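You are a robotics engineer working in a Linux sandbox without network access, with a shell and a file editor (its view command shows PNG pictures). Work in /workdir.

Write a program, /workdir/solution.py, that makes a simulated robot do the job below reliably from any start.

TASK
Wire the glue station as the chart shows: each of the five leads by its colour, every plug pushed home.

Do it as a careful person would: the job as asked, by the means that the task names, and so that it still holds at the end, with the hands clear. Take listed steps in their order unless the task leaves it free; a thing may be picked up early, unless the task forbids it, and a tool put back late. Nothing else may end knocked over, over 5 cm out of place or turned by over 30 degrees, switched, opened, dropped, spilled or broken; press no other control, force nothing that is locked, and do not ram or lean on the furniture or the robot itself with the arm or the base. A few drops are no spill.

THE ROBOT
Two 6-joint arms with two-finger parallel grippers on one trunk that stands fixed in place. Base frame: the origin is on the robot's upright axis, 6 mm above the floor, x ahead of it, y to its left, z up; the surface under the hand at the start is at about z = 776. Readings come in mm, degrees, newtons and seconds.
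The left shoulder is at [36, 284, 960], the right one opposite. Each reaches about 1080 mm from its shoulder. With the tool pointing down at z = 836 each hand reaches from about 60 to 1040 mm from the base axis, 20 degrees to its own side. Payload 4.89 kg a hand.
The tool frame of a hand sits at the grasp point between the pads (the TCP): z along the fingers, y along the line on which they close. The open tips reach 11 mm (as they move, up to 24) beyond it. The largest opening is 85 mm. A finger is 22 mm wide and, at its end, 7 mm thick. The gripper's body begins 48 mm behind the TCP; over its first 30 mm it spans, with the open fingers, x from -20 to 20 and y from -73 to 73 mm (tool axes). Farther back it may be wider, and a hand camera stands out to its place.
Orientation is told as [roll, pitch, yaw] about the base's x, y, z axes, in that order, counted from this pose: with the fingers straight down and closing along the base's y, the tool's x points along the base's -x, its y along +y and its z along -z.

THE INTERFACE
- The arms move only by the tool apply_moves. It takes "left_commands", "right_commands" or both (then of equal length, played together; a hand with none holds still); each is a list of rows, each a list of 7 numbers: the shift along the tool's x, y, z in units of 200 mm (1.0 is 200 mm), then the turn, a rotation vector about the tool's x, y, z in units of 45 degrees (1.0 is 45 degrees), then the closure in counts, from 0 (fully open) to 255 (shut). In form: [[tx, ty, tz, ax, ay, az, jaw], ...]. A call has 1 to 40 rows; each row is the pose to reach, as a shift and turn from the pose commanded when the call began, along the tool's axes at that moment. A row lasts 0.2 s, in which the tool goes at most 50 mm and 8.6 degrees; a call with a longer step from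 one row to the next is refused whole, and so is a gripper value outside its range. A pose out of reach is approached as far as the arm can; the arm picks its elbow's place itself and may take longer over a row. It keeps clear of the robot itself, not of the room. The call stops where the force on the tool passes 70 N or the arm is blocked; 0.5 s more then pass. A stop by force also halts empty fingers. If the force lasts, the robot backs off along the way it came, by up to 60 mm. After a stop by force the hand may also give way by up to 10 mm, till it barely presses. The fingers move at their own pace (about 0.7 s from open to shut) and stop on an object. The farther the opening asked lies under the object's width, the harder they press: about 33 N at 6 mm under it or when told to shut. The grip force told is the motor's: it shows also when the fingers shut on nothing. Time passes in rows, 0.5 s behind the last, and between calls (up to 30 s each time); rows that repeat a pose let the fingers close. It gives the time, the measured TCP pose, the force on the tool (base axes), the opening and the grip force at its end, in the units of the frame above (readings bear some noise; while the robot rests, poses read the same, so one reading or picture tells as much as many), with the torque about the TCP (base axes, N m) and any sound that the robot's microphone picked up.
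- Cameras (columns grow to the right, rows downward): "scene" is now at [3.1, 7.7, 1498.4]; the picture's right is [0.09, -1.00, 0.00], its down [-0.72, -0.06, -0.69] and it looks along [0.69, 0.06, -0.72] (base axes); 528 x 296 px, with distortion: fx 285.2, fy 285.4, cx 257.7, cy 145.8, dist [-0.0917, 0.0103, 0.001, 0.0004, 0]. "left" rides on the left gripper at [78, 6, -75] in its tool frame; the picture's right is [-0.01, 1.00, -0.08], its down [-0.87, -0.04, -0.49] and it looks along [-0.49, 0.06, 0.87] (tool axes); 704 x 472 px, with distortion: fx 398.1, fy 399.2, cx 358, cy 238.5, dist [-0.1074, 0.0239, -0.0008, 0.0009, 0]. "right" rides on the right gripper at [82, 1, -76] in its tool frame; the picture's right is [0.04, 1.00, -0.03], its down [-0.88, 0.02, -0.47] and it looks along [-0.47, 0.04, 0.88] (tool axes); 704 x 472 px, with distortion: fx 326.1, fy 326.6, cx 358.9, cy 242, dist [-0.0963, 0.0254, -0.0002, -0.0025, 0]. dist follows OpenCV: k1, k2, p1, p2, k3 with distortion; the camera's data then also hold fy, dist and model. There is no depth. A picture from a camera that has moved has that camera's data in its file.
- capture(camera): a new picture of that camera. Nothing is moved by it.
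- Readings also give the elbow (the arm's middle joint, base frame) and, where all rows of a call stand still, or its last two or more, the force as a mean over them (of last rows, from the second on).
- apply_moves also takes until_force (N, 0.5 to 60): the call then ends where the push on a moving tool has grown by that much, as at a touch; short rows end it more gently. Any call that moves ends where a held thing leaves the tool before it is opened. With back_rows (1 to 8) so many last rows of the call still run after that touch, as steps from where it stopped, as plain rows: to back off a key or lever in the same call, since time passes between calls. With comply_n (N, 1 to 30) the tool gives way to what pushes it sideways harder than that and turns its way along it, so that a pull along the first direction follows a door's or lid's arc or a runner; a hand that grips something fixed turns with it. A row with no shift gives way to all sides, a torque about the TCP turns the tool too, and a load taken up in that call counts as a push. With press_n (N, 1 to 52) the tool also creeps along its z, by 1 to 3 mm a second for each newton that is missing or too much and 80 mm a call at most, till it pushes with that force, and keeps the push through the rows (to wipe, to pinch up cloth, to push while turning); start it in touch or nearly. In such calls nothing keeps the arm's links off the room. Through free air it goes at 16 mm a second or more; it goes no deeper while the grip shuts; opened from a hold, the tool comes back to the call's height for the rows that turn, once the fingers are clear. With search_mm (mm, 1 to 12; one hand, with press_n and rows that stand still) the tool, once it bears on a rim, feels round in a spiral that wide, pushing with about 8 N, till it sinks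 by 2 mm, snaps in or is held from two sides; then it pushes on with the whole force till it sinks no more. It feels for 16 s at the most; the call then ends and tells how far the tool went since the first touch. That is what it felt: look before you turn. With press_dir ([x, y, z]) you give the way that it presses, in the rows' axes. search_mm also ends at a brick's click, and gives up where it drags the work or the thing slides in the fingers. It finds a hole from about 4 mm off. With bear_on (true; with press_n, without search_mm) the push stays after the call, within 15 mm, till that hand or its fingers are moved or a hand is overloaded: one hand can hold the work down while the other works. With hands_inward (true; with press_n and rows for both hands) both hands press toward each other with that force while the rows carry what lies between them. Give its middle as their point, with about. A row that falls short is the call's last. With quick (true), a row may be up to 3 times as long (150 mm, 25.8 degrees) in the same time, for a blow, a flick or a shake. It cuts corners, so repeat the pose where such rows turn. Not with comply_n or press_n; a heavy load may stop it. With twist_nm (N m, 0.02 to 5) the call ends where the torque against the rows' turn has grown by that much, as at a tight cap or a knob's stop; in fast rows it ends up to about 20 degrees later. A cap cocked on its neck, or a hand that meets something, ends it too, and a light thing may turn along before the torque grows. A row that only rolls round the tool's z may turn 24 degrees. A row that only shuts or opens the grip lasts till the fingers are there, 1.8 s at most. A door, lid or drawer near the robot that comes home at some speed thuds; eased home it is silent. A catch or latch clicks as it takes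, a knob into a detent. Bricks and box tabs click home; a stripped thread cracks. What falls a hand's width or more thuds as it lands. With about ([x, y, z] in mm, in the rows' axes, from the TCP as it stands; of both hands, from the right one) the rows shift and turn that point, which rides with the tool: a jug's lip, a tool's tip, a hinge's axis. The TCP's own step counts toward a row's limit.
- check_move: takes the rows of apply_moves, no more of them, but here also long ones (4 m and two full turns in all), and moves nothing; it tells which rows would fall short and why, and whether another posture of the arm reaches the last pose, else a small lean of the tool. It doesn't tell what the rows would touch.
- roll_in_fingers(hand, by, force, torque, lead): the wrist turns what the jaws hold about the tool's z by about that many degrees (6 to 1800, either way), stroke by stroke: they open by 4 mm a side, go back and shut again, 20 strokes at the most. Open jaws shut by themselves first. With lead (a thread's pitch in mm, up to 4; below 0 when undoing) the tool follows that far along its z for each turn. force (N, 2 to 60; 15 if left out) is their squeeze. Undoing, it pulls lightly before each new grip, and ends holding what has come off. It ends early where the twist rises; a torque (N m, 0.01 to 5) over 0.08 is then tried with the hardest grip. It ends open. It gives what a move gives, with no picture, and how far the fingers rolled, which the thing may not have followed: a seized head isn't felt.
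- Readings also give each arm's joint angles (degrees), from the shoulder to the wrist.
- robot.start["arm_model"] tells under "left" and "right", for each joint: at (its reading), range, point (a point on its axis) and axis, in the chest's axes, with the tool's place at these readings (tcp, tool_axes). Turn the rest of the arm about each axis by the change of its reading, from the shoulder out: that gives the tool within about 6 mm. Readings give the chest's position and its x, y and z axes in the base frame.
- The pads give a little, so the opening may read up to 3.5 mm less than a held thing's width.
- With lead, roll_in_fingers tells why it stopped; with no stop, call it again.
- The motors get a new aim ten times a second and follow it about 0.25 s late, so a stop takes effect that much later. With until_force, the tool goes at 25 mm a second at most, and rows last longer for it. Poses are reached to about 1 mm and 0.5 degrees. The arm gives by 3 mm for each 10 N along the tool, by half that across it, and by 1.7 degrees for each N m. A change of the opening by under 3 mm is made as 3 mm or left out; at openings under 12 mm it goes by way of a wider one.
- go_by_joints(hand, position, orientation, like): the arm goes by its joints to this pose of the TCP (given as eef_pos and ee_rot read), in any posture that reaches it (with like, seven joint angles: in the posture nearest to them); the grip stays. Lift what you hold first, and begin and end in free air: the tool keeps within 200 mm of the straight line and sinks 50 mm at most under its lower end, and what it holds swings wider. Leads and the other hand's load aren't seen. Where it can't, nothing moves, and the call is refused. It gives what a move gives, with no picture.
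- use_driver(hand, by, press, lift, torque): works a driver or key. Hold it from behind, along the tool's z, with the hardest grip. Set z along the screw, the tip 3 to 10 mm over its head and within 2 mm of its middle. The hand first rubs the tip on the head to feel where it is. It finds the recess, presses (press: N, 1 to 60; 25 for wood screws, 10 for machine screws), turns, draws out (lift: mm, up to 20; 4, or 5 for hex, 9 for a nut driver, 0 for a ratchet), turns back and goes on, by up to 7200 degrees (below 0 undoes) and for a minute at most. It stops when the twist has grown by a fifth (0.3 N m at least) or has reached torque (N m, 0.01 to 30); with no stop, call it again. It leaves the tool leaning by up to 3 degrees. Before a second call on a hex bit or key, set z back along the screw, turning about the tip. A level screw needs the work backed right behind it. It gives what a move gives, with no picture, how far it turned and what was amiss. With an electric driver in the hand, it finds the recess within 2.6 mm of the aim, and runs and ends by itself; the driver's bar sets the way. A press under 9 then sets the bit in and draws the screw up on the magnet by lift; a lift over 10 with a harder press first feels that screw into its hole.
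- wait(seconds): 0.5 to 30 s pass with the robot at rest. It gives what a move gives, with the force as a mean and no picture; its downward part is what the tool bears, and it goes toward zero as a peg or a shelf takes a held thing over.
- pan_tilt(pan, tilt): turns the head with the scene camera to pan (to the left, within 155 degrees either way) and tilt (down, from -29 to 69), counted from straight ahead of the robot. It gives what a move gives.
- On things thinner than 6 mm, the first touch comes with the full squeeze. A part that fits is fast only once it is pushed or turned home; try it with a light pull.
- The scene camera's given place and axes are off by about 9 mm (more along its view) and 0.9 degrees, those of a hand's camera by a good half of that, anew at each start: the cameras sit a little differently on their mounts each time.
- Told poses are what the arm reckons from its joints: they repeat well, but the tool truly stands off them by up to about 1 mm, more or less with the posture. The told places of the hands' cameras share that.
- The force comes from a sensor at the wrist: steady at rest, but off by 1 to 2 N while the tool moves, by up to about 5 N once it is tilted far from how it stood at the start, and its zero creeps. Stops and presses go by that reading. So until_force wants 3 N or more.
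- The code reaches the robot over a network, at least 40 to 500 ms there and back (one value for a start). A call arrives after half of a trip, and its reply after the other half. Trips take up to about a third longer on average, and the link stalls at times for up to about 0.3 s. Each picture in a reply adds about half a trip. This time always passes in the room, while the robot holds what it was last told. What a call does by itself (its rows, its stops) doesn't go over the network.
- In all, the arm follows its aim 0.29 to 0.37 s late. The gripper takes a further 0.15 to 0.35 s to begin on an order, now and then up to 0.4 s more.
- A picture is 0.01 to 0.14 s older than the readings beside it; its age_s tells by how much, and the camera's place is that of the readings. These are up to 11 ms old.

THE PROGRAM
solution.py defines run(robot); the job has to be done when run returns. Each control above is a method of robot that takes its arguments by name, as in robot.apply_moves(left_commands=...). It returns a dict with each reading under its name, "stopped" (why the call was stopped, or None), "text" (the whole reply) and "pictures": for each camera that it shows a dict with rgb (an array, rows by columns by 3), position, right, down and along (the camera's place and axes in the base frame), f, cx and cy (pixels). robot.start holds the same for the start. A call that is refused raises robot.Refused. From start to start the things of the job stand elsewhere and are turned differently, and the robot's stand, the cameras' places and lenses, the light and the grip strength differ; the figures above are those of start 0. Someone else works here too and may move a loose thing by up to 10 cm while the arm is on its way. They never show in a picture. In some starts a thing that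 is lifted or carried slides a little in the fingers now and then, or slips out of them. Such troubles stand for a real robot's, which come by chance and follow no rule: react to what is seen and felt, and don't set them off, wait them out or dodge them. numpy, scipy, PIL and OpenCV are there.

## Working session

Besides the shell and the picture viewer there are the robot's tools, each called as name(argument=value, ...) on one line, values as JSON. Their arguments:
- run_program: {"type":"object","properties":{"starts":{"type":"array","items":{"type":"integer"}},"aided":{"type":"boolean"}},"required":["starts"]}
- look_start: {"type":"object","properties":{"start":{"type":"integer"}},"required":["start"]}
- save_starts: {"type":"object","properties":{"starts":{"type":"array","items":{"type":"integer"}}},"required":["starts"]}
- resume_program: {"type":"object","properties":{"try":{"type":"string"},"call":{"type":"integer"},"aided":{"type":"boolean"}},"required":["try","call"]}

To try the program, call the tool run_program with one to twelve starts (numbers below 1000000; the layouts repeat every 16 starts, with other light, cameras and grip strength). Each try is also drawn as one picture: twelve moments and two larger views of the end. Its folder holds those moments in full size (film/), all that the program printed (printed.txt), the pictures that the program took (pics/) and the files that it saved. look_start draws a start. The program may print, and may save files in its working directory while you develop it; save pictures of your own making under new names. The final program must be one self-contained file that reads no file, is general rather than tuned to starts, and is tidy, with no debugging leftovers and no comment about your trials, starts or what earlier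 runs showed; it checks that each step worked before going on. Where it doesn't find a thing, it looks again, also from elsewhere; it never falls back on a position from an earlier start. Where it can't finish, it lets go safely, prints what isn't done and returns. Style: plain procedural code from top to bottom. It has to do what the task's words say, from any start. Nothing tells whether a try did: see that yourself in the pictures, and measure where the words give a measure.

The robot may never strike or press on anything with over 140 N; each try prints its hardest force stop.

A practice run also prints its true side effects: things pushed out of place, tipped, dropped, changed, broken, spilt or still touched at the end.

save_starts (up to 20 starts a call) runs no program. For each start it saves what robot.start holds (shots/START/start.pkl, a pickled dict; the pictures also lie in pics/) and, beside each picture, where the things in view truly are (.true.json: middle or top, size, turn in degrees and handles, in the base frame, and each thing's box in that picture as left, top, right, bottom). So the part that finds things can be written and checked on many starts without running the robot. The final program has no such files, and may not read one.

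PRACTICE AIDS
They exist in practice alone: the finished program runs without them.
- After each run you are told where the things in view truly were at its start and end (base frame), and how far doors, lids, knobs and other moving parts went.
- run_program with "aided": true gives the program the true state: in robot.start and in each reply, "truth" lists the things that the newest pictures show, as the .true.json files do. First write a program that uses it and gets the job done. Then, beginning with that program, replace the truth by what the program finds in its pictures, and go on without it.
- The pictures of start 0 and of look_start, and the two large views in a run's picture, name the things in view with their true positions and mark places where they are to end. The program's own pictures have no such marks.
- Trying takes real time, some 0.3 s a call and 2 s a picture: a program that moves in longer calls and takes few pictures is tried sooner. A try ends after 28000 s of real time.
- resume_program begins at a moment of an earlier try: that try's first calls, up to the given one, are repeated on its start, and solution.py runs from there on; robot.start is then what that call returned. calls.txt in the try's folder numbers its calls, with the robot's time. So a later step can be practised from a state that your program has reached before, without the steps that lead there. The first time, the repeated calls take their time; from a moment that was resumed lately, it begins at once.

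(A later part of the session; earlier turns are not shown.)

```bash
cd /workdir && cat src/a_head.py src/b_geom.py src/c_arm.py src/d_move.py
```

```text
"""Wires the glue station.

The hand cameras find the sockets and are calibrated on them. Each plug is then taken from
the table with the hand leaning back and pushed into its socket until it snaps home. A plug
that lies awkwardly is first laid down on a free spot.

Lengths are in mm and angles in degrees. A pose is (TCP position, yaw, tilt): yaw is the
heading of the side away from the camera, tilt how far the fingers lean towards that heading.
"""
import itertools

import cv2
import numpy as np
from scipy import ndimage
from scipy.optimize import least_squares
from scipy.spatial.transform import Rotation

UP = np.array([0.0, 0.0, 1.0])
TOOL_DOWN = np.diag([-1.0, 1.0, -1.0])
SIDE = {"left": 1, "right": -1}
OTHER = {"left": "right", "right": "left"}
WIDE = 85.0
SOCKET_HEIGHT = 41.0
PLUG_RADIUS = 6.3

# To either side of the timer the bench goes on for at least this many times its free depth.
BENCH_SHAPE = 1.68

# A carried lead that pulls with this many newtons has caught on something.
SNAG = 8.0

# For plugging in, the hand leans by this much and the plug's body ends this far ahead of the TCP.
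WORK_TILT = 30.0
WORK_FRONT = 26.0

# For a hard push the TCP stands this high above the socket; the later ones are for a plug that sits aslant.
BOOT_DROPS = (14.7, 12.5, 16.5)

# The glue timer's sockets from left to right, and the devices on either side of it.
TIMER = ["COUNT", "POWER", "TABLE", "LAMP", "VALVE"]
DEVICES = {"left": ["power supply", "toy counter"], "right": ["glue valve", "turntable", "curing lamp"]}
DEVICE_TINT = {"power supply": (0.33, 0.33, 0.34), "toy counter": (0.50, 0.41, 0.09),
               "glue valve": (0.62, 0.18, 0.20), "turntable": (0.17, 0.29, 0.54),
               "curing lamp": (0.22, 0.52, 0.26)}

# The station's wiring chart: each lead's left and right socket.
WIRING = {"yellow": ("toy counter", "COUNT"), "blue": ("TABLE", "turntable"), "green": ("LAMP", "curing lamp"),
          "red": ("VALVE", "glue valve"), "black": ("power supply", "POWER")}

# Places from which to look over the bench: before the row, along it, yaw, tilt and distance.
OVERVIEWS = [(170, 0, 0, 5, 500), (130, 220, 0, 0, 440), (60, 40, -25, 0, 400), (230, 100, -15, 10, 480),
             (120, 360, 10, 5, 420)]

# The leads' colours (hue, its spread, least saturation) and the lengths of their pins.
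HUES = {"red": (-5, 27, 0.34), "yellow": (48, 26, 0.33), "green": (130, 48, 0.21), "blue": (222, 38, 0.28)}
PINS = {"black": 9.5, "yellow": 14.0, "red": 30.0, "blue": 30.0, "green": 9.5}


# ---------------------------------------------------------------- geometry

def heading(yaw):
    yaw = np.radians(yaw)
    return np.stack([np.cos(yaw), np.sin(yaw), 0 * yaw], -1)


def yaw_of(vector):
    return float(np.degrees(np.arctan2(vector[1], vector[0])))


def wrap(angle):
    return (angle + 180) % 360 - 180


def length(vector):
    return np.linalg.norm(vector, axis=-1)


def at_height(point, z):
    return np.array([point[0], point[1], z], float)


def tool_axes(yaw, tilt):
    return Rotation.from_euler("ZY", [yaw, -tilt], degrees=True).as_matrix() @ TOOL_DOWN


def make_view(picture, mount=np.zeros(6)):
    """A picture with its camera; mount is a shift and a turn that correct the camera's place."""
    view = {"rgb": np.asarray(picture["rgb"], np.float32),
            "place": np.array(picture["position"], float),
            "axes": np.array([picture["right"], picture["down"], picture["along"]], float).T,
            "lens": np.array([[picture["f"], 0, picture["cx"]],
                              [0, picture.get("fy", picture["f"]), picture["cy"]], [0, 0, 1]]),
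            "dist": np.array(picture.get("dist", np.zeros(5)), float)}
    view["grey"] = view["rgb"].mean(2)
    return remounted(view, mount)


def remounted(view, mount):
    turn = Rotation.from_rotvec(mount[3:], degrees=True).as_matrix()
    return dict(view, place=view["place"] + view["axes"] @ mount[:3], axes=view["axes"] @ turn)


def project(view, points):
    local = (points - view["place"]) @ view["axes"]
    depth = np.maximum(local[..., 2], 1.0)
    x, y = local[..., 0] / depth, local[..., 1] / depth
    k1, k2, p1, p2, k3 = view["dist"]
    r = np.minimum(x * x + y * y, 3.0)
    gain = 1 + r * (k1 + r * (k2 + r * k3))
    bent = np.stack([x * gain + 2 * p1 * x * y + p2 * (r + 2 * x * x),
                     y * gain + 2 * p2 * x * y + p1 * (r + 2 * y * y)], -1)
    return bent * np.diag(view["lens"])[:2] + view["lens"][:2, 2]


def rays(view, pixels):
    flat = cv2.undistortPoints(np.array(pixels, float).reshape(-1, 1, 2), view["lens"], view["dist"])
    return np.c_[flat.reshape(-1, 2), np.ones(len(flat))] @ view["axes"].T


def sample(image, pixels):
    pixels = pixels.astype(np.float32)
    return cv2.remap(image, pixels[..., 0], pixels[..., 1], cv2.INTER_LINEAR,
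                     borderMode=cv2.BORDER_REPLICATE)


def in_sight(view, points):
    """Which points lie in the picture, and not behind the open fingers."""
    pixels = project(view, points)
    seen = ((pixels > 1) & (pixels < np.array(view["grey"].shape[::-1]) - 2)).all(-1)
    tcp, axes = view["tool"]
    camera = (view["place"] - tcp) @ axes
    ray = (points - view["place"]) @ axes
    for x in (13, -13):
        hit = camera + ray * ((x - camera[0]) / np.minimum(ray[..., :1], -1e-6))
        y, z = abs(hit[..., 1]), hit[..., 2]
        seen &= (z > 14) | ((z > -30) & ((y < 37) | (y > 66 - z / 3)))
    return seen


def triangulate(places, directions):
    """The point nearest to all the lines, and its largest distance from one of them."""
    directions = np.array(directions) / length(np.array(directions))[:, None]
    across = np.eye(3) - directions[:, :, None] * directions[:, None, :]
    point = np.linalg.lstsq(across.sum(0), np.einsum("nij,nj->i", across, places), rcond=None)[0]
    return point, length(np.cross(point - np.array(places), directions)).max()


# ---------------------------------------------------------------- what the arms can reach

def arm_chain(arm, angles):
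    """The joints' points and axes and the tool's place and axes at these joint angles."""
    turns = Rotation.from_rotvec(arm["axis"] * (angles - arm["at"])[:, None], degrees=True).as_matrix()
    turn, shift, points, axes = np.eye(3), np.zeros(3), [], []
    for point, axis, own in zip(arm["point"], arm["axis"], turns):
        points.append(turn @ point + shift)
        axes.append(turn @ axis)
        turn, shift = turn @ own, shift + turn @ (point - own @ point)
    return np.array(points), np.array(axes), turn @ arm["tcp"] + shift, turn @ arm["tool_axes"].T


def arm_points(job, hand, pose):
    """Where the joints stand at this pose; None if the arm cannot take it with some reserve."""
    position, yaw, tilt = pose
    arm = job["arms"][hand]
    chest, goal = np.array(job["now"]["chest position"]), tool_axes(yaw, tilt)
    angles = arm["at"].copy()
    angles[-1] += (yaw - yaw_of(-arm["tool_axes"][0])) * arm["axis"][-1, 2]
    for _ in range(16):
        points, axes, tcp, tool = arm_chain(arm, angles)
        miss = np.r_[(position - chest - tcp) / 400, Rotation.from_matrix(goal @ tool.T).as_rotvec()]
        if length(miss) < 0.002:
            free = np.minimum(angles - arm["range"][:, 0], arm["range"][:, 1] - angles)
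            fine = (free >= [5, 5, -1, 12, 5, 5, 7]).all() and 25 < abs(angles[5]) < 155
            return points + chest if fine else None
        jacobian = np.c_[np.cross(axes, tcp - points) / 400, axes].T
        step = np.degrees(jacobian.T @ np.linalg.solve(jacobian @ jacobian.T + 1e-4 * np.eye(6), miss))
        angles += step * min(1, 25 / abs(step).max())
    return None


def hand_outline(pose, opening):
    """Points on the outside of the fingers, the gripper's body and the camera."""
    half = opening / 2
    slabs = [(-11, 11, half + 7, 24), (-8, 8, half + 14, 18), (-14, 14, half + 24, -25),
             (-19, 19, min(half + 38, 73), -45), (-19, 19, min(half + 52, 73), -65),
             (-58, 40, 25, -70), (-45, 45, 45, -100), (62, 102, 24, -62), (-45, 45, 45, -240)]
    local = [(x, side * y, z) for *ends, y, z in slabs for x in ends for side in (-1, 1)]
    return pose[0] + np.array(local) @ tool_axes(*pose[1:]).T


def row_place(job, points):
    """How far the points lie before the devices' fronts, and to the left of the timer's middle."""
    offset = points - job["middle"]
    return -offset @ heading(job["yaw"]), offset @ heading(job["yaw"] + 90)


def row_point(job, before, along, z):
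    return at_height(job["middle"] - before * heading(job["yaw"]) + along * heading(job["yaw"] + 90), z)


def room_for(job, hand, pose, opening):
    """Whether the hand reaches this pose and stays clear of the devices and the bench's ends."""
    outline = hand_outline(pose, opening)
    if (row_clearance(job, outline) < 3).any():
        return False
    points = arm_points(job, hand, pose)
    if points is None:
        return False
    return abs(row_place(job, np.r_[outline, points[4:]])[1]).max() < BENCH_SHAPE * job.get("edge", 340) + 70


def row_clearance(job, points):
    """How far the points stand in front of the devices, or above the low ones."""
    before, along = row_place(job, points)
    above = points[..., 2] - job["middle"][2] - np.where(along < -140, 240, 65)
    return np.minimum(np.maximum(before, above), before + 90)


# ---------------------------------------------------------------- moving

def call(job, control, **arguments):
    """Uses one of the robot's controls and keeps its readings."""
    reply = getattr(job["robot"], control)(**arguments)
    job["now"].update(reply)
    job["sounds"].append(str(reply.get("heard", "")))
    return reply


def tool_now(job, hand):
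    turn = Rotation.from_euler("xyz", job["now"][hand + "_ee_rot"], degrees=True)
    return np.array(job["now"][hand + "_eef_pos"], float), turn.as_matrix() @ TOOL_DOWN


def pose_now(job, hand):
    position, axes = tool_now(job, hand)
    yaw = job["aim"][hand][1] + wrap(yaw_of(axes[:, 1]) - 90 - job["aim"][hand][1])
    return position, yaw, float(np.degrees(np.arcsin(axes[:, 2] @ heading(yaw))))


def shifted(pose, shift):
    return (pose[0] + shift, *pose[1:])


def move(job, hand, poses, opening=None, step=45.0, rest=0, **options):
    """Goes through the poses in straight lines, by step mm a row; tells why it stopped short."""
    if opening is not None:
        job["jaw"][hand] = float(np.interp(opening, [0, 13.2, 52.4, 85], [255, 215, 100, 0]))
    track = [np.hstack(job["aim"][hand])]
    for pose in poses:
        change = np.hstack(pose) - track[-1]
        count = int(max(length(change[:3]) / step, length(change[3:]) / 8)) + 1
        track += list(np.linspace(track[-1], np.hstack(pose), count + 1)[1:])
    track += [track[-1]] * rest
    for first in range(0, len(track) - 1, 40):
        origin, axes = track[first][:3], tool_axes(*track[first][3:])
        axes = Rotation.from_rotvec(job["lean"][hand] * heading(track[first][3])).as_matrix() @ axes
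        rows = [np.r_[(point[:3] - origin) @ axes / 200,
                      Rotation.from_matrix(axes.T @ tool_axes(*point[3:])).as_rotvec(degrees=True) / 45,
                      job["jaw"][hand]].tolist() for point in track[first + 1:first + 41]]
        stopped = call(job, "apply_moves", **{hand + "_commands": rows}, **options)["stopped"]
        job["lean"][hand] = 0.0
        if stopped:
            break
    # Rows count from the commanded pose. After a stop that is about the measured one.
    job["aim"][hand] = (track[-1][:3], *track[-1][3:])
    trust = 1.0 if stopped else 0.4
    aim = track[-1] + trust * (np.hstack(pose_now(job, hand)) - track[-1])
    job["aim"][hand] = (aim[:3], *aim[3:])
    job["lean"][hand] = trust * np.arcsin(tool_now(job, hand)[1][2, 1])
    return stopped


def look(job, hand):
    view = make_view(call(job, "capture", camera=hand)["pictures"][hand], job["mount"][hand])
    view["tool"] = tool_now(job, hand)
    return view


def looking_pose(job, hand, target, yaw, tilt, distance):
    """The pose from which the camera sees the target this far away, clear of the fingers."""
    place = job["camera"][hand]
    sight = np.array([11, 0, 85]) - place
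    return target - tool_axes(yaw, tilt) @ (place + sight * distance / length(sight)), yaw, tilt


def outward_yaw(job, hand, point):
    return yaw_of(point - job["arms"][hand]["point"][0])


def park(job, hand):
    """Raises the open hand and draws it back to its own side."""
    rest = (np.array([380.0, SIDE[hand] * 340, 1120]), SIDE[hand] * -30.0, 12.0)
    now = job["aim"][hand]
    if length(now[0] - rest[0]) > 10:
        move(job, hand, [shifted(now, UP * np.clip(rest[0][2] - now[0][2] - 200, 0, 100)), rest], WIDE)


def travel(job, hand, pose, opening):
    """Takes the empty hand to a pose, over everything on the bench and with the other hand away."""
    park(job, OTHER[hand])
    safe = job["middle"][2] + 85
    ends = [shifted(end, -tool_axes(*end[1:])[:, 2] * max(safe - end[0][2], 0)) for end in (job["aim"][hand], pose)]
    way = [hand_outline((point[:3], *point[3:]), opening) for point in np.linspace(*map(np.hstack, ends), 12)]
    lack = -row_clearance(job, np.array(way[1:-1])).min()
    if lack > 0:
        ends[1:1] = [shifted(end, -(lack + 10) * heading(job["yaw"])) for end in ends]
    return move(job, hand, ends + [pose], opening, rest=1)
```

```bash
cd /workdir && cat src/e_sockets.py src/f_plugs.py
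```

```text
# ---------------------------------------------------------------- seeing the sockets

def five_spots(view, z):
    """Five dark spots in an evenly spaced row, left to right, as points at the height z."""
    grey = np.log(view["grey"] + 15)
    strength = np.zeros_like(grey)
    for size in (2.2, 3.0, 4.2, 6.0, 8.5):
        dy, dx = np.gradient(cv2.GaussianBlur(grey, (0, 0), size))
        (dyy, dxy), dxx = np.gradient(dy), np.gradient(dx, axis=1)
        strength = np.maximum(strength, size ** 2 * ((dxx + dyy) / 2 - np.hypot((dxx - dyy) / 2, dxy)))
    rows, columns = np.nonzero((strength == ndimage.maximum_filter(strength, 9)) & (strength > 0.07))
    order = np.argsort(-strength[rows, columns])[:80]
    if len(order) < 5:
        return None
    weight = strength[rows, columns][order]
    direction = rays(view, np.c_[columns, rows][order])
    spots = view["place"] + direction * (z - view["place"][2]) / np.minimum(direction[:, 2:], -1e-3)
    angle = np.linspace(0, 2 * np.pi, 16, endpoint=False)
    around = spots[:, None] + 15 * np.c_[0 * angle, np.cos(angle), np.sin(angle)]
    smooth = cv2.GaussianBlur(grey, (0, 0), 1.0)
    contrast = np.sort(sample(smooth, project(view, around)), 1)[:, 2] - smooth[rows, columns][order]
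    weight = np.clip(contrast, 0, weight)
    best, found = 0.05, None
    for first, last in itertools.permutations(spots, 2):
        span = first - last
        if 110 < span[1] < 260 and abs(span[0]) < 0.7 * span[1]:
            gaps = length(np.linspace(first, last, 5)[:, None] - spots)
            chosen = gaps.argmin(1)
            score = weight[chosen].min() * (1 - (gaps.min(1).max() / (0.025 * length(span))) ** 2)
            if score > best:
                best, found = score, spots[chosen]
    return found


def timer_from(sightings):
    """The timer's sockets from the three sightings that agree best, or None."""
    best, found = 28.0, None
    for three in itertools.combinations(sightings, 3):
        places, spots = (np.array(part) for part in zip(*three))
        fits = [triangulate(places, spots[:, number] - places) for number in range(5)]
        points = np.array([point for point, _ in fits])
        error = max(miss for _, miss in fits) + np.ptp(points[:, 2])
        if error < best and np.ptp(places[:, 1]) > 300 and 130 < length(points[0] - points[4]) < 230:
            best, found = error, points
    return found


def ring_scores(view, middle, yaw, width, height):
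    """Points of an upright face around middle, how much each looks like a socket, and its radius."""
    u, z = np.meshgrid(np.arange(-width - 11, width + 11.1, 0.5), np.arange(-height - 11, height + 11.1, 0.5))
    points = middle + u[..., None] * heading(yaw + 90) + z[..., None] * UP
    face = cv2.GaussianBlur(np.log(sample(view["grey"], project(view, points)) + 10), (0, 0), 0.8)
    dz, du = np.gradient(face)
    unit = in_sight(view, points) / (np.hypot(du, dz) + 0.02)
    x, y = np.meshgrid(np.arange(-11, 11.1, 0.5), np.arange(-11, 11.1, 0.5))
    reach, radii, scores = np.hypot(x, y) + 1e-6, np.arange(6.5, 10.1, 0.5), []
    for radius in radii:
        ring = np.exp(-((reach - radius) / 0.4) ** 2)
        scores.append(sum(cv2.matchTemplate(np.float32(slope * unit), np.float32(ring * way / reach / ring.sum()),
                                            cv2.TM_CCORR) for slope, way in ((du, x), (dz, y))))
    return points[22:-22, 22:-22], np.max(scores, 0), radii[np.argmax(scores, 0)]


def socket_pixel(view, guess, yaw):
    """The pixel of the socket's middle near guess, fitted to its rim; None if it does not show."""
    sight = guess - view["place"]
    if length(sight) > 420 or sight @ heading(yaw) < 0.4 * length(sight):
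        return None
    angle = np.linspace(0, 2 * np.pi, 64, endpoint=False)
    spokes = np.outer(np.cos(angle), heading(yaw + 90)) + np.outer(np.sin(angle), UP)
    if not in_sight(view, guess + 12 * spokes).all():
        return None
    points, scores, radii = ring_scores(view, guess, yaw, 10, 10)
    best = np.unravel_index(scores.argmax(), scores.shape)
    if scores[best] < 0.65:
        return None
    middle, radius = points[best], radii[best]
    shape = np.c_[np.cos(angle), np.sin(angle), np.ones(64), np.cos(2 * angle), np.sin(2 * angle)]
    for _ in range(2):
        reach = radius + np.arange(-1.3, 1.31, 0.1)
        profile = sample(view["grey"], project(view, middle + spokes[:, None] * reach[:, None]))
        rise = np.maximum(np.gradient(cv2.GaussianBlur(profile, (7, 1), 1.5), axis=1), 1e-3) ** 3
        rim, weight = rise @ reach / rise.sum(1), np.ones(64)
        for _ in range(5):
            fit = np.linalg.lstsq(shape * weight[:, None], rim * weight, rcond=None)[0]
            weight = 1 / (1 + ((rim - shape @ fit) / 0.2) ** 2)
        middle, radius = middle + fit[0] * spokes[0] + fit[1] * UP, fit[2]
    return project(view, middle)


def adjust(views, marks, sockets):
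    """Fits the camera's mount and the sockets to the marks: (view number, socket, pixel)."""
    names = [name for name in sockets if sum(mark[1] == name for mark in marks) > 1]

    def misfit(values):
        moved = [remounted(view, values[:6]) for view in views]
        places = dict(zip(names, values[6:].reshape(-1, 3)))
        errors = [(project(moved[number], places[name]) - pixel) / 0.5
                  for number, name, pixel in marks if name in places]
        return np.concatenate(errors + [values[:3] / 8, values[3:6] / 0.8])

    fit = least_squares(misfit, np.concatenate([np.zeros(6)] + [sockets[name] for name in names]))
    fit = least_squares(misfit, fit.x, loss="cauchy", f_scale=2)
    return fit.x[:6], dict(zip(names, fit.x[6:].reshape(-1, 3)))


def measure_sockets(views, mount, sockets, yaw):
    """Refines the mount and the sockets on the rims that show in the views."""
    for _ in range(2):
        marks = [(number, name, socket_pixel(remounted(view, mount), place, yaw))
                 for number, view in enumerate(views) for name, place in sockets.items()]
        mount, sockets = adjust(views, [mark for mark in marks if mark[2] is not None], sockets)
    return mount, sockets


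def rings(view, middle, yaw, width, height):
    """The sockets that a view shows on the upright faces around middle, left to right."""
    points, scores, _ = ring_scores(view, middle, yaw, width, height)
    peaks = points[(scores == ndimage.maximum_filter(scores, (161, 61))) & (scores > 0.68)]
    return peaks[np.argsort(-peaks[:, 1])]


def timer_rings(view, middle, yaw):
    """The five evenly spaced sockets near middle, or None."""
    found = rings(view, middle, yaw, 160, 40)
    for first in range(len(found) - 4):
        five = found[first:first + 5]
        if length(five - np.linspace(five[0], five[4], 5)).max() < 4:
            return five
    return None


def lone_sockets(views, middle, yaw):
    """Sockets that several views show on the faces around middle, each with its face's colour."""
    hits = [(view, point) for view in views for point in rings(view, middle, yaw, 250, 10)]
    found = []
    for _, point in hits:
        near = [(view, other) for view, other in hits if length(other - point) < 8]
        if len(near) > 1 and all(length(place - point) > 50 for place, _ in found):
            beside = np.outer([-19, -16, -13, 13, 16, 19], heading(yaw + 90))[None]
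            colours = [sample(view["rgb"], project(view, other + beside))[0] for view, other in near]
            found.append((np.median([other for _, other in near], 0), np.median(np.concatenate(colours), 0)))
    return found


def name_sockets(found, names):
    """Tells the lone sockets apart by the colours of their devices."""
    def unlikeness(order):
        return sum(length(colour / colour.sum() - DEVICE_TINT[name]) for name, (_, colour) in zip(names, order))

    order = min(itertools.permutations(found, len(names)), key=unlikeness, default=())
    return {name: place for name, (place, _) in zip(names, order)}

# ---------------------------------------------------------------- seeing the leads


def ramp(value, low, high):
    return np.clip((value - low) / (high - low), 0, 1)


def lead_hues(rgb):
    """How much each pixel of a white-balanced map has each lead's hue."""
    hue, saturation, value = cv2.split(cv2.cvtColor(rgb, cv2.COLOR_RGB2HSV))
    saturation = saturation * value / (value + 0.15)
    return {colour: ramp(saturation, 0.7 * least, 1.3 * least) * (abs(wrap(hue - tone)) < spread)
            for colour, (tone, spread, least) in HUES.items()}


def lead_colours(rgb):
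    """How much each pixel of a white-balanced map shows each lead."""
    layers, value = lead_hues(rgb), rgb.max(2)
    ground = ndimage.grey_closing(cv2.blur(value, (3, 3)), 37) + 0.01
    layers["black"] = ramp(value / ground, 0.62, 0.45) * (1 - sum(layers.values())) * (ground > 0.5)
    shows = {}
    for colour, layer in layers.items():
        # Gaps are bridged where another cable crosses, or where a black plug's top face shines.
        cover = ndimage.maximum_filter(sum(layers[other] for other in HUES if other != colour), 3)
        cover = np.maximum(cover, ramp(value / ground, 0.85, 0.7) * (colour == "black"))
        bridged = cv2.morphologyEx(layer, cv2.MORPH_CLOSE, cv2.getStructuringElement(cv2.MORPH_ELLIPSE, (13, 13)))
        narrow = ndimage.grey_opening(cv2.blur(layer, (9, 9)), 37) < 0.5
        shows[colour] = np.maximum(layer, np.minimum(bridged, cover)) * narrow
    return shows


def top_view(job, views, middle, half):
    """A level map around middle, a pixel a mm, with the leads' colours. Later views fill the first one's gaps."""
    y, x = np.mgrid[-half[1]:half[1] + 1, -half[0]:half[0] + 1]
    points = middle + np.stack([x, y, 0 * x], -1)
    before, along = row_place(job, points)
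    seen, rgb = in_sight(views[0], points), sample(views[0]["rgb"], project(views[0], points))
    for view in views[1:]:
        gaps = in_sight(view, points) & ~ndimage.minimum_filter(seen, 15)
        rgb[gaps] = sample(view["rgb"], project(view, points))[gaps]
        seen |= gaps
    rgb = cv2.GaussianBlur(rgb, (0, 0), 0.6)
    bench = rgb[seen & (before > 10) & (before < job["edge"])]
    if len(bench):
        rgb = rgb / np.median(bench[bench.sum(1) >= np.median(bench.sum(1))] + 1, 0)
    inside = seen & (before > -70) & (before < job["edge"]) & (abs(along) < BENCH_SHAPE * job["edge"])
    shows = {colour: np.float32(layer * inside) for colour, layer in lead_colours(rgb).items()}
    return {"points": points, "seen": np.float32(seen), "shows": shows, "value": rgb.max(2),
            "eye": views[0]["place"], "rgb": rgb}


def bench_edge(job, view):
    """How far before the devices the bench ends."""
    before, along = np.mgrid[240:460, -250:251:10]
    points = (row_point(job, 0, 0, job["middle"][2] - SOCKET_HEIGHT)
              - before[..., None] * heading(job["yaw"]) + along[..., None] * heading(job["yaw"] + 90))
    brightness = np.median(sample(view["grey"], project(view, points)), 1)
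    drop = 1 - brightness[4:] / (brightness[:-4] + 1)
    return float(before[np.argmax(drop > 0.5 * drop.max()) + 3, 0])


def map_values(top, layer, points):
    pixels = (points - top["points"][0, 0])[..., :2]
    return ndimage.map_coordinates(layer, [pixels[..., 1], pixels[..., 0]], order=1)


def plug_likeness(top, colour, middles, yaw, size=0.93):
    """How much the map looks like plug bodies with these middles that point this way."""
    slant = ((middles - top["eye"]) / (top["eye"] - middles)[:, 2:])[:, None]
    aside = heading(yaw + 90) * np.hypot(1, slant @ heading(yaw + 90))[..., None]
    bulge = heading(yaw) * 4 * abs(slant @ heading(yaw))[..., None]

    def part(lengths, widths, shift=0):
        s, t = (np.reshape(grid, (-1, 1)) for grid in np.meshgrid(lengths, widths))
        return map_values(top, top["shows"][colour], middles[:, None] + size * s * heading(yaw) + t * aside + shift)

    body = part([-12, -8, -4, 0, 4, 8, 12], [-5, -3, 3, 5]).mean(1)
    flanks = part([-12, -6, 0, 6, 12], [-9, -7.5, 7.5, 9]).mean(1)
    front = part([15, 17, 19], [-4, 0, 4], bulge).mean(1)
    neck = part([-18, -21], [-1.5, 1.5]).mean(1) - part([-17, -20], [-6, 6], -bulge).mean(1)
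    behind, ahead = (np.min([part([s], np.arange(-w, w + 1)).max(1) for s, w in cuts], 0)
                     for cuts in (((-24, 3), (-28, 7), (-32, 10)), ((20, 6), (25, 7), (30, 9), (36, 11))))
    return body - 0.45 * flanks - 0.4 * front + 0.2 * neck + 0.2 * ramp(behind, 0, 0.6) - 0.22 * ramp(ahead, 0.1, 0.6)


def true_yaw(top, middle, yaw):
    """The heading near yaw along which the body's faces and edges run."""
    s, t = np.mgrid[-10:10.1:1, -10:10.1:0.5][..., None]
    ways = yaw + np.arange(-12, 12.1, 1)
    patches = [np.log(map_values(top, top["value"], middle + s * heading(way) + t * heading(way + 90)) + 0.1)
               for way in ways]
    return wrap(ways[np.argmin([abs(patch - np.median(patch, 0)).mean() for patch in patches])])


def body_front(top, colour, middle, yaw):
    """Where the plug's body ends and its pin begins."""
    slant = (middle - top["eye"]) / (top["eye"] - middle)[2]
    s, t = np.mgrid[6:24:0.5, -4:4.1:2][..., None]
    strips = map_values(top, top["shows"][colour], middle + s * heading(yaw) + t * heading(yaw + 90))
    end = 6 + 0.5 * np.minimum.accumulate((strips > 0.4).sum(1) >= 4).sum()
    return middle + np.clip(end - 4 * max(slant @ heading(yaw), 0), 10, 18) * heading(yaw)


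def new_plug(colour, middle, yaw):
    return {"colour": colour, "middle": middle, "front": middle, "yaw": yaw, "score": 0.0,
            "pitch": 0.0, "raised": 0.0, "hanging": False, "stretch": slice(2, None, 2)}


def find_plugs(top, colour):
    """The plugs of one colour that lie wholly in a map, the clearest first."""
    thick = cv2.distanceTransform(np.uint8(cv2.blur(top["shows"][colour], (3, 3)) > 0.5), cv2.DIST_L2, 5) > 3.9
    thick &= ndimage.minimum_filter(top["seen"], 41, mode="constant") > 0
    middles = top["points"][::2, ::2][thick[::2, ::2]]
    yaws = np.arange(0, 360, 10.0)
    scores = np.array([plug_likeness(top, colour, middles, yaw) for yaw in yaws])
    plugs = []
    while scores.size and scores.max() > 0.7:
        way, place = np.unravel_index(scores.argmax(), scores.shape)
        near = middles[place] + np.mgrid[-2.5:2.6:0.5, -2.5:2.6:0.5, 0:1].reshape(3, -1).T
        ways = yaws[way] + np.arange(-14, 14.1, 2)
        fine = np.max([[plug_likeness(top, colour, near, yaw, size) for yaw in ways] for size in (0.85, 1)], 0)
        weight = np.exp((fine - fine.max()) / 0.015)
        middle = np.average(near, 0, weight.sum(0))
        yaw = true_yaw(top, middle, np.average(ways, 0, weight.sum(1)))
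        plugs.append(dict(new_plug(colour, middle, yaw), score=fine.max(), front=body_front(top, colour, middle, yaw)))
        offset = middles - middle
        scores[:, (abs(offset @ heading(yaw)) < 26) & (abs(offset @ heading(yaw + 90)) < 10)] = 0
    return sorted(plugs, key=lambda plug: -plug["score"])


def on_device(job, view, point):
    """Whether what the view shows at this point of the bench is a device's front, or a plug in it."""
    sight, ahead = (point - view["place"]) / length(point - view["place"]), heading(job["yaw"])
    before, _ = row_place(job, point)
    face = point + sight * before / max(sight @ ahead, 0.05)
    sockets = job["sockets"]["left"]
    return (before < 3 and any(length((face - socket)[:2]) < 40 for socket in sockets.values())
            or any(length(np.cross(sockets[name] - 15 * ahead - point, sight)) < 10 for name in job["done"]))


def scan(job, views, middle, half):
    """A map of the bench with the plugs that lie on it."""
    top = top_view(job, views, middle, half)
    top["plugs"] = [plug for colour in WIRING for plug in find_plugs(top, colour)
                    if not any(on_device(job, view, plug["middle"]) for view in views)]
    return top


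def same_plug(plugs, plug, within):
    """The one of the plugs that best matches this one, or None."""
    near = [other for other in plugs if other["colour"] == plug["colour"] and other["score"] > plug["score"] - 0.4
            and length(other["middle"] - plug["middle"]) < within]
    return max(near, key=lambda other: other["score"] - length(other["middle"] - plug["middle"]) / 30, default=None)


def follow_cable(top, plug):
    """Places 6 mm apart along the cable behind a plug, each with the heading back to the plug."""
    layer = cv2.GaussianBlur(top["shows"][plug["colour"]], (0, 0), 1.8)
    point, yaw, trail = plug["middle"] - 22 * heading(plug["yaw"]), plug["yaw"], []
    turns, reach = np.arange(-80, 81, 5), np.array([4, 8, 12, 16])[:, None, None]
    while len(trail) < 60:
        values = map_values(top, layer, point - reach * heading(yaw + turns)).mean(0)
        best = np.argmax(values - (turns / 140) ** 2)
        if values[best] < 0.17:
            break
        yaw = wrap(yaw + turns[best])
        point = point - 6 * heading(yaw)
        trail.append((point, yaw))
    return trail


def hanging_ends(job, top, colour):
    """Stand-ins for a plug, wherever the cable of this colour runs over the bench's edge."""
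    rim = np.array([row_point(job, job["edge"] - 14, along, top["points"][0, 0, 2]) for along in range(-560, 561)])
    labels, count = ndimage.label(map_values(top, top["shows"][colour], rim) > 0.5)
    outward = wrap(job["yaw"] + 180)
    ends = [dict(new_plug(colour, rim[labels == label + 1].mean(0) + 22 * heading(outward), outward), hanging=True)
            for label in range(count)]
    return [end for end in ends if len(follow_cable(top, end)) > 8]


def stroke(top, points, width):
    """A mask of the map that covers a line through the points."""
    pixels = np.int32(np.round((np.array(points) - top["points"][0, 0])[:, :2]))
    return cv2.polylines(np.zeros_like(top["seen"]), [pixels], False, 1.0, width)


def pin_line(plug):
    return [plug["front"], plug["front"] + PINS[plug["colour"]] * heading(plug["yaw"])]


def without_shadows(top):
    shaded = ndimage.maximum_filter(sum(top["shows"][colour] for colour in HUES), 9) > 0.5
    return dict(top["shows"], black=ramp(top["shows"]["black"], 0.5, 1) * ~shaded)


def loop_roots(job, colour):
    """The places above which a lead that is plugged in is free to bend."""
    return np.array([at_height(job["sockets"]["left"][name] - 65 * heading(job["yaw"]), job["table"]["left"])
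                     for name in WIRING[colour]])


def slack_loop(job, top, colour):
    """Where a lead that is plugged into two nearby sockets lies far out on the bench."""
    roots, (before, _) = loop_roots(job, colour), row_place(job, top["points"])
    if open_sockets(job, colour) or length(roots[0] - roots[1]) > 200:
        return np.zeros(before.shape, bool)
    labels, _ = ndimage.label((top["shows"][colour] > 0.5) & (before > 50) & (before < job["edge"] - 8))
    return (labels > 0) & (np.bincount(labels.ravel())[labels] > 120) & (before > 115)


def lies_on(job, top, loop, colour):
    """Whether the slack loop of one lead lies on the lead of this colour, or close beside it."""
    pins = [stroke(top, pin_line(plug), 6) for plug in top["plugs"] if plug["colour"] == colour]
    near = ndimage.maximum_filter(slack_loop(job, top, loop), 25)
    return (sum(pins, without_shadows(top)[colour]) * near).sum() > 40


def bight_ends(job, top, colour):
    """Stand-ins for a plug from which the cable runs either way from the far end of a slack loop."""
    middle, points = loop_roots(job, colour).mean(0), top["points"][slack_loop(job, top, colour)]
    apex = points[length(points - middle).argmax()]
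    ways = [wrap(yaw_of(apex - middle) + turn) for turn in (90, -90)]
    return [dict(new_plug(colour, apex + 26 * heading(way), way), hanging=True, stretch=slice(12)) for way in ways]


def clutter(top, plug=None, places=60):
    """Where something lies on the bench, other than this plug and so many places along its cable."""
    layers = without_shadows(top)
    pins = [stroke(top, pin_line(other), 6) for other in top["plugs"] if other is not plug and other["score"] > 1]
    if plug:
        rear = plug["middle"] - 12 * heading(plug["yaw"])
        cable = stroke(top, [rear] + [point for point, _ in follow_cable(top, plug)[:places]], 10)
        layers[plug["colour"]] = layers[plug["colour"]] * (1 - cable) * (1 - stroke(top, [rear, plug["front"]], 17))
        layers["black"] = layers["black"] * (1 - stroke(top, [rear] + pin_line(plug), 22))
    return np.float32(np.clip(sum(list(layers.values()) + pins), 0, 1))
```

```bash
cd /workdir && cat src/g_survey.py src/h_grip.py
```

```text
# ---------------------------------------------------------------- surveying the station

def note_row(job, sockets):
    """Takes the row's middle and the way that it faces from the sockets."""
    x, y, _ = np.array(list(sockets.values())).T
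    job["middle"] = np.mean([sockets[name] for name in TIMER], 0)
    job["yaw"] = -float(np.degrees(np.arctan(np.polyfit(y, x, 1)[0])))


def believable(job, mount, sockets, names):
    """Whether a fit found these sockets level, where the row was seen, with the camera on its mount."""
    return (all(name in sockets for name in names) and length(mount[:3]) < 35 and length(mount[3:]) < 4
            and np.ptp([sockets[name][2] for name in names]) < 8
            and length(sockets[TIMER[2]] - job["middle"]) < 60)


def find_timer(job):
    """Looks over the bench from high up until three views agree on the timer's five sockets."""
    sightings = []
    for x, y, yaw in ((430, 260, 20), (520, 170, 8), (500, 200, 28), (420, 300, 35), (500, 280, 10),
                      (540, 160, -8), (540, 240, 20)):
        for hand, side in SIDE.items():
            move(job, hand, [(np.array([x, side * y, 1090.0]), -side * yaw, 22.0)], WIDE, rest=1)
            view = look(job, hand)
            spots = five_spots(view, 790)
            if spots is not None:
                sightings.append((view["place"], spots))
        points = timer_from(sightings)
        if points is not None:
            note_row(job, dict(zip(TIMER, points)))
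            return True
    return False


def view_row(job, hand, along, yaw, tilt, distance):
    """Looks at a place in the row of sockets, from farther off if need be; gives a list of views."""
    target = row_point(job, 0, SIDE[hand] * along, job["middle"][2])
    for more in (0, 40, 80, 120):
        pose = looking_pose(job, hand, target, job["yaw"] + SIDE[hand] * yaw, tilt, distance + more)
        if room_for(job, hand, shifted(pose, 12 * heading(job["yaw"])), WIDE):
            move(job, hand, [pose], WIDE, rest=2)
            return [look(job, hand)]
    return []


def survey_side(job, hand, back):
    """Calibrates one hand's camera and measures the timer and the devices on that side."""
    park(job, OTHER[hand])
    job["mount"][hand] = np.zeros(6)
    views, marks = [], []
    for yaw, tilt, distance in ((-10, 35, 290), (-35, 28, 270), (10, 38, 270), (-20, 40, 300), (0, 25, 300)):
        for view in view_row(job, hand, 0, yaw, tilt, distance + back) if len(views) < 3 else []:
            five = timer_rings(view, job["middle"], job["yaw"])
            if five is not None:
                marks += [(len(views), name, pixel) for name, pixel in zip(TIMER, project(view, five))]
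                views.append(view)
                sockets = dict(zip(TIMER, five))
    if len(views) < 2:
        return False
    mount, sockets = measure_sockets(views, *adjust(views, marks, sockets), job["yaw"])
    if not believable(job, mount, sockets, TIMER):
        return False
    note_row(job, sockets)
    for along, yaw, tilt, distance in ((40, 0, 35, 170), (150, -35, 30, 200), (150, -10, 10, 200),
                                       (170, 25, 35, 200), (240, 0, 35, 160), (320, -20, 10, 210),
                                       (330, 0, 42, 250), (390, 0, 35, 170), (360, 35, 30, 200)):
        views += view_row(job, hand, along, yaw, tilt, distance + back)
    mount, sockets = measure_sockets(views, mount, sockets, job["yaw"])
    if not believable(job, mount, sockets, TIMER):
        return False
    note_row(job, sockets)
    side = row_point(job, 0, SIDE[hand] * 390, job["middle"][2])
    found = lone_sockets([remounted(view, mount) for view in views], side, job["yaw"])
    sockets.update(name_sockets(found, DEVICES[hand]))
    mount, sockets = measure_sockets(views, mount, sockets, job["yaw"])
    if not believable(job, mount, sockets, TIMER + DEVICES[hand]):
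        return False
    note_row(job, sockets)
    job["mount"][hand] = mount
    job["sockets"][hand] = sockets
    return True


def share_sockets(job):
    """Gives each hand the sockets that only the other has measured, allowing for the arms' offset."""
    for hand in SIDE:
        own, others = job["sockets"][hand], job["sockets"][OTHER[hand]]
        offset = np.mean([own[name] - others[name] for name in TIMER], 0)
        own.update({name: place + offset for name, place in others.items() if name not in own})


def overview(job, hand, variant=0):
    """A map of the whole bench; each variant looks from another place."""
    before, along, yaw, tilt, distance = OVERVIEWS[variant % len(OVERVIEWS)]
    z = job["table"][hand] + PLUG_RADIUS
    target = row_point(job, before, SIDE[hand] * along, z)
    poses = (looking_pose(job, hand, target, job["yaw"] + SIDE[hand] * (yaw - turn), tilt + lean, distance - nearer)
             for lean in (0, 10, 20) for turn in (0, 20, 40) for nearer in (0, 60))
    pose = next((pose for pose in poses if room_for(job, hand, pose, WIDE)), job["aim"][hand])
    # A second view from the side shows what the fingers hide.
    beside, views = shifted(pose, SIDE[hand] * 135 * heading(job["yaw"] + 90)), []
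    for place in [beside] * room_for(job, hand, beside, WIDE) + [pose]:
        travel(job, hand, place, WIDE)
        views.insert(0, look(job, hand))
    if "edge" not in job:
        job["edge"] = bench_edge(job, views[0])
    return scan(job, views, row_point(job, 160, 0, z), (290, 620))


def feel_table(job, hand):
    """Finds the bench's height by touching a free spot with the fingertips."""
    job["table"][hand] = job["middle"][2] - SOCKET_HEIGHT
    top = overview(job, hand)
    space = free_space(top)
    spots = [row_point(job, before, SIDE[hand] * along, job["table"][hand])
             for before in range(100, 261, 20) for along in range(-40, 261, 20)]
    for spot in sorted(spots, key=lambda spot: -map_values(top, space, spot[None])[0]):
        pose = pinch_pose(spot, job["yaw"] - SIDE[hand] * 45, WORK_TILT, 13)
        if room_for(job, hand, pose, 13):
            travel(job, hand, shifted(pose, 14 * UP), 13)
            touched = move(job, hand, [shifted(pose, -16 * UP)], step=2, until_force=4)
            job["table"][hand] += job["aim"][hand][0][2] - pose[0][2]
            move(job, hand, [shifted(pose, 80 * UP)])
            return bool(touched)
    return False

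# ---------------------------------------------------------------- planning grips

def tip_depth(tilt, opening):
    """How far the fingers' lowest corners lie below the TCP."""
    reach = 24.5 - (opening - 11.6) ** 2 / 420
    return reach * np.cos(np.radians(tilt)) + 11 * abs(np.sin(np.radians(tilt)))


def pinch_pose(point, yaw, tilt, opening):
    """The pose in which the fingertips stand on the bench to either side of the point."""
    return point - 24 * np.sin(np.radians(tilt)) * heading(yaw) + tip_depth(tilt, opening) * UP, yaw, tilt


def hold_drop(plug, height, radius):
    """How far a plug that is taken with the TCP at this height will lie below the TCP once it is level."""
    sine, cosine = np.sin(np.radians(plug["pitch"])), np.cos(np.radians(plug["pitch"]))
    return (height - plug["raised"] - WORK_FRONT * sine) / cosine - radius


def work_point(plug):
    """Where the fingertips take a plug in order to plug it in."""
    tilt, pitch = WORK_TILT - plug["pitch"], np.radians(plug["pitch"])
    drop = hold_drop(plug, tip_depth(tilt, 13) + 1, PLUG_RADIUS)
    behind = WORK_FRONT * np.cos(pitch) - drop * np.sin(pitch) - 24 * np.sin(np.radians(tilt))
    return plug["front"] - behind * heading(plug["yaw"])


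def home_pose(job, hand, name, drop=21.0):
    """The pose in which a plug that is held drop mm below the TCP is home in this socket."""
    return job["sockets"][hand][name] - WORK_FRONT * heading(job["yaw"]) + drop * UP, job["yaw"], WORK_TILT


def open_sockets(job, colour):
    return [name for name in WIRING[colour] if name not in job["done"]]


def sockets_in_reach(job, hand, colour):
    return [name for name in open_sockets(job, colour)
            if arm_points(job, hand, shifted(home_pose(job, hand, name), 10 * heading(job["yaw"]))) is not None]


def room_to_grip(job, hand, pose, opening):
    """Whether the hand can come down to this pose, clear of the plugs that are already in."""
    above = shifted(pose, -70 * tool_axes(*pose[1:])[:, 2])
    points = np.linspace(hand_outline(pose, opening), hand_outline(above, opening), 4).reshape(-1, 3)
    for name in job["done"]:
        offset = points - job["sockets"][hand][name]
        if ((offset @ heading(job["yaw"]) > -48) & (abs(offset @ heading(job["yaw"] + 90)) < 25)
                & (offset[:, 2] < 15)).any():
            return False
    return room_for(job, hand, pose, opening) and room_for(job, hand, above, opening)


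def grip_choices(top, plug):
    """Ways to take a lead: (cost, point, heading of the lead there, mm behind the plug, turn, tilt, kind)."""
    yaw = plug["yaw"]
    choices = [(0, work_point(plug), yaw, 0, 0, WORK_TILT - plug["pitch"], "work")] * (plug["raised"] < 14)
    for flip, tilt, skew in itertools.product((0, 180), (0, 15, 30, -15), (0, -20, 20, -40, 40)):
        cost = flip / 180 + abs(tilt) / 6 + (skew / 10) ** 2
        for back in (0, 7, -7):
            point = plug["middle"] - back * heading(yaw)
            choices.append((14 + cost + abs(back) / 3, point, yaw, back, flip + skew, tilt, "body"))
    if plug["hanging"]:
        choices = []
    for number, (point, way) in list(enumerate(follow_cable(top, plug)))[plug["stretch"]]:
        for flip, tilt, skew in itertools.product((0, 180), (0, 15), (0, -35, 35)):
            cost = 24 + number / 2 + flip / 180 + abs(tilt) / 3 + abs(skew) / 6
            choices.append((cost, point, way, 28 + 6 * number, flip + skew, tilt, "cable"))
    return choices


def crowding(top, layer, point, yaw, width):
    """The cost of other things where the fingers take something this wide: most if they run across it."""
    def share(lowest, highest):
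        s, t = np.mgrid[-12:12.1:2, lowest:highest:9j][..., None]
        return map_values(top, layer, point + s * heading(yaw) + t * heading(yaw + 90)).mean()

    left, right = (share(side * (width / 2 + 2), side * (width / 2 + 12)) for side in (1, -1))
    return 22 * (left + right) + 100 * min(left, right) + 80 * share(-width / 2 - 1, width / 2 + 1)


def choose_grip(job, hand, top, plug):
    """The best grip on a plug or its cable that leaves the fingers room, or None."""
    things, own = clutter(top, plug, 3), top["shows"][plug["colour"]]
    on_plug = things * stroke(top, [plug["front"], plug["middle"] - 14 * heading(plug["yaw"])], 12)
    tall = np.maximum(ndimage.grey_opening(things, 7), 0.15 * things) + 2 * on_plug
    crossed = (things * stroke(top, pin_line(plug), 30)).sum() > 40
    direct = bool(sockets_in_reach(job, hand, plug["colour"]))
    layers = {"work": things, "body": tall, "cable": clutter(top)}
    # A cable counts towards its own crowding, and that much is let off.
    alone = np.percentile([crowding(top, own, *place, 13) for place in follow_cable(top, plug)] + [35], 20)
    hidden = 1 - ndimage.minimum_filter(top["seen"], 31, mode="constant")
    grips = []
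    for cost, point, way, back, turn, tilt, kind in grip_choices(top, plug):
        yaw, skew = wrap(way + turn), np.radians(abs(wrap(2 * turn)) / 2)
        opening = 13 / np.cos(skew) + 22 * np.tan(skew) + 6
        if kind == "cable":
            cost += max(crowding(top, layers[kind], point, way, 13) - min(1.1 * alone, 38), 0)
        else:
            cost += crowding(top, layers[kind], point, yaw, opening - 6)
        cost += 30 * map_values(top, hidden, point[None])[0] + 14 * (kind == "work" and not direct)
        cost += sum((length((point - place)[:2]) < 18) * (5 + 5 * (abs(yaw - angle) < 15))
                    for place, angle in job["tried"])
        # Closing turns the lead into line with the fingers, which must not jam its ends against a device.
        flip = 180 * (turn > 90)
        ends = point + np.outer([back - 26, back + 18 + PINS[plug["colour"]]], heading(yaw + flip))
        if not skew or back > 60 or row_place(job, ends)[0].min() > 3:
            grips.append({"cost": cost, "kind": kind, "point": at_height(point, job["table"][hand]), "yaw": yaw,
                          "tilt": tilt, "opening": opening, "back": back, "flip": flip,
                          "draw": (PINS[plug["colour"]] + 22) * (crossed and kind != "cable")})
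    for grip in sorted(grips, key=lambda grip: grip["cost"]):
        grip["pose"] = pinch_pose(grip["point"], grip["yaw"], grip["tilt"], grip["opening"])
        if room_to_grip(job, hand, grip["pose"], grip["opening"]):
            return grip
    return None


def free_space(top, plug=None):
    """How far each place of the map lies from the nearest thing."""
    return ndimage.distance_transform_edt((cv2.blur(clutter(top, plug), (3, 3)) < 0.4) & (top["seen"] > 0))


def hauling_spot(job, hand, plug, grip):
    """The pose to which to haul a cable that hangs over the edge: in, and towards its sockets."""
    start = row_place(job, grip["point"])[1]
    goal = np.mean([row_place(job, job["sockets"][hand][name])[1] for name in WIRING[plug["colour"]]])
    poses = (pinch_pose(row_point(job, before, start + np.clip(goal - start, -most, most), job["table"][hand]),
                        grip["yaw"], grip["tilt"], 13) for before in (100, 140, 180) for most in (120, 60, 0))
    return next((pose for pose in poses if room_to_grip(job, hand, pose, 30)), None)


def loop_spot(job, hand, top, colour, grip, plugs):
    """The pose in which to lay a held loop down away from the plugs, above all the first; and its pivot."""
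    roots, spots = loop_roots(job, colour), []
    for swing in (-78, -55, -25, 25, 55, 78):
        pivot, way = roots[int(swing < 0)], job["yaw"] + 180 + swing
        point = pivot + max(length(grip["point"] - pivot) - 5, 230 - grip["back"]) * heading(way)
        space = ndimage.distance_transform_edt(stroke(top, [roots[0], point, roots[1], roots.mean(0), point], 5) == 0)
        gaps = [map_values(top, space, np.array([plug["middle"] - 30 * heading(plug["yaw"]), *pin_line(plug)])).min()
                for plug in plugs]
        weights = [1 if plug["colour"] == plugs[0]["colour"] else 0.3 for plug in plugs]
        cables = sum(without_shadows(top)[other] for other in WIRING if open_sockets(job, other))
        cost = np.maximum(60 - np.array(gaps), 0) @ weights + min((cables * (space < 10)).sum() / 15, 25)
        spots.append((cost + 40 * (length(point - grip["point"]) < 70), point, pivot))
    for _, point, pivot in sorted(spots, key=lambda spot: spot[0])[:2]:
        turn = wrap(yaw_of(point - pivot) - yaw_of(grip["point"] - pivot))
        for share in (0.8, 0.4):
            pose = pinch_pose(point, grip["yaw"] + share * turn, grip["tilt"], 13)
            if room_to_grip(job, hand, pose, 30):
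                return pose, pivot
    return None


def free_spot(job, hand, top, plug, grip):
    """The pose in which to lay a held lead down so that its plug is easy to take, or None."""
    space = free_space(top, plug)
    middles = np.array([row_point(job, before, along, job["table"][hand])
                        for before in np.arange(90, job["edge"] - 50, 15) for along in range(-360, 361, 15)])
    pull = at_height(plug["middle"], job["table"][hand]) - middles
    spots = []
    for yaw in job["yaw"] + np.arange(-105, 106, 15):
        line = np.arange(-35, 16 + PINS[plug["colour"]], 10)[:, None, None] * heading(yaw)
        cost = (np.maximum(38 - map_values(top, space, middles + line).min(0), 0) + length(pull) / 25
                + abs(wrap(yaw - plug["yaw"])) / 25 + abs(yaw - job["yaw"]) / 40
                + np.maximum(abs(row_place(job, middles)[0] - 165) - 25, 0) / 7 + 20 * (length(pull) < 40))
        if grip["back"] > 60:
            cost += 150 * (1 - pull @ heading(yaw) / (length(pull) + 1))
        points = middles - grip["back"] * heading(yaw)
        cost += np.maximum(row_place(job, points)[0] - job["edge"] + 20, 0)
        spots += zip(cost, middles, points, itertools.repeat(yaw))
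    takers = [taker for taker in SIDE if sockets_in_reach(job, taker, plug["colour"])]
    for _, middle, point, yaw in sorted(spots, key=lambda spot: spot[0])[:4000]:
        pose = pinch_pose(point, wrap(yaw + grip["flip"]), grip["tilt"], 13)
        if abs(pose[1] - grip["yaw"]) > 200:
            continue
        if any(all(room_to_grip(job, taker, pinch_pose(middle, yaw + spring, WORK_TILT, 21), 21)
                   for spring in (-25, 25)) for taker in takers) and room_to_grip(job, hand, pose, 30):
            return pose
    return None
```

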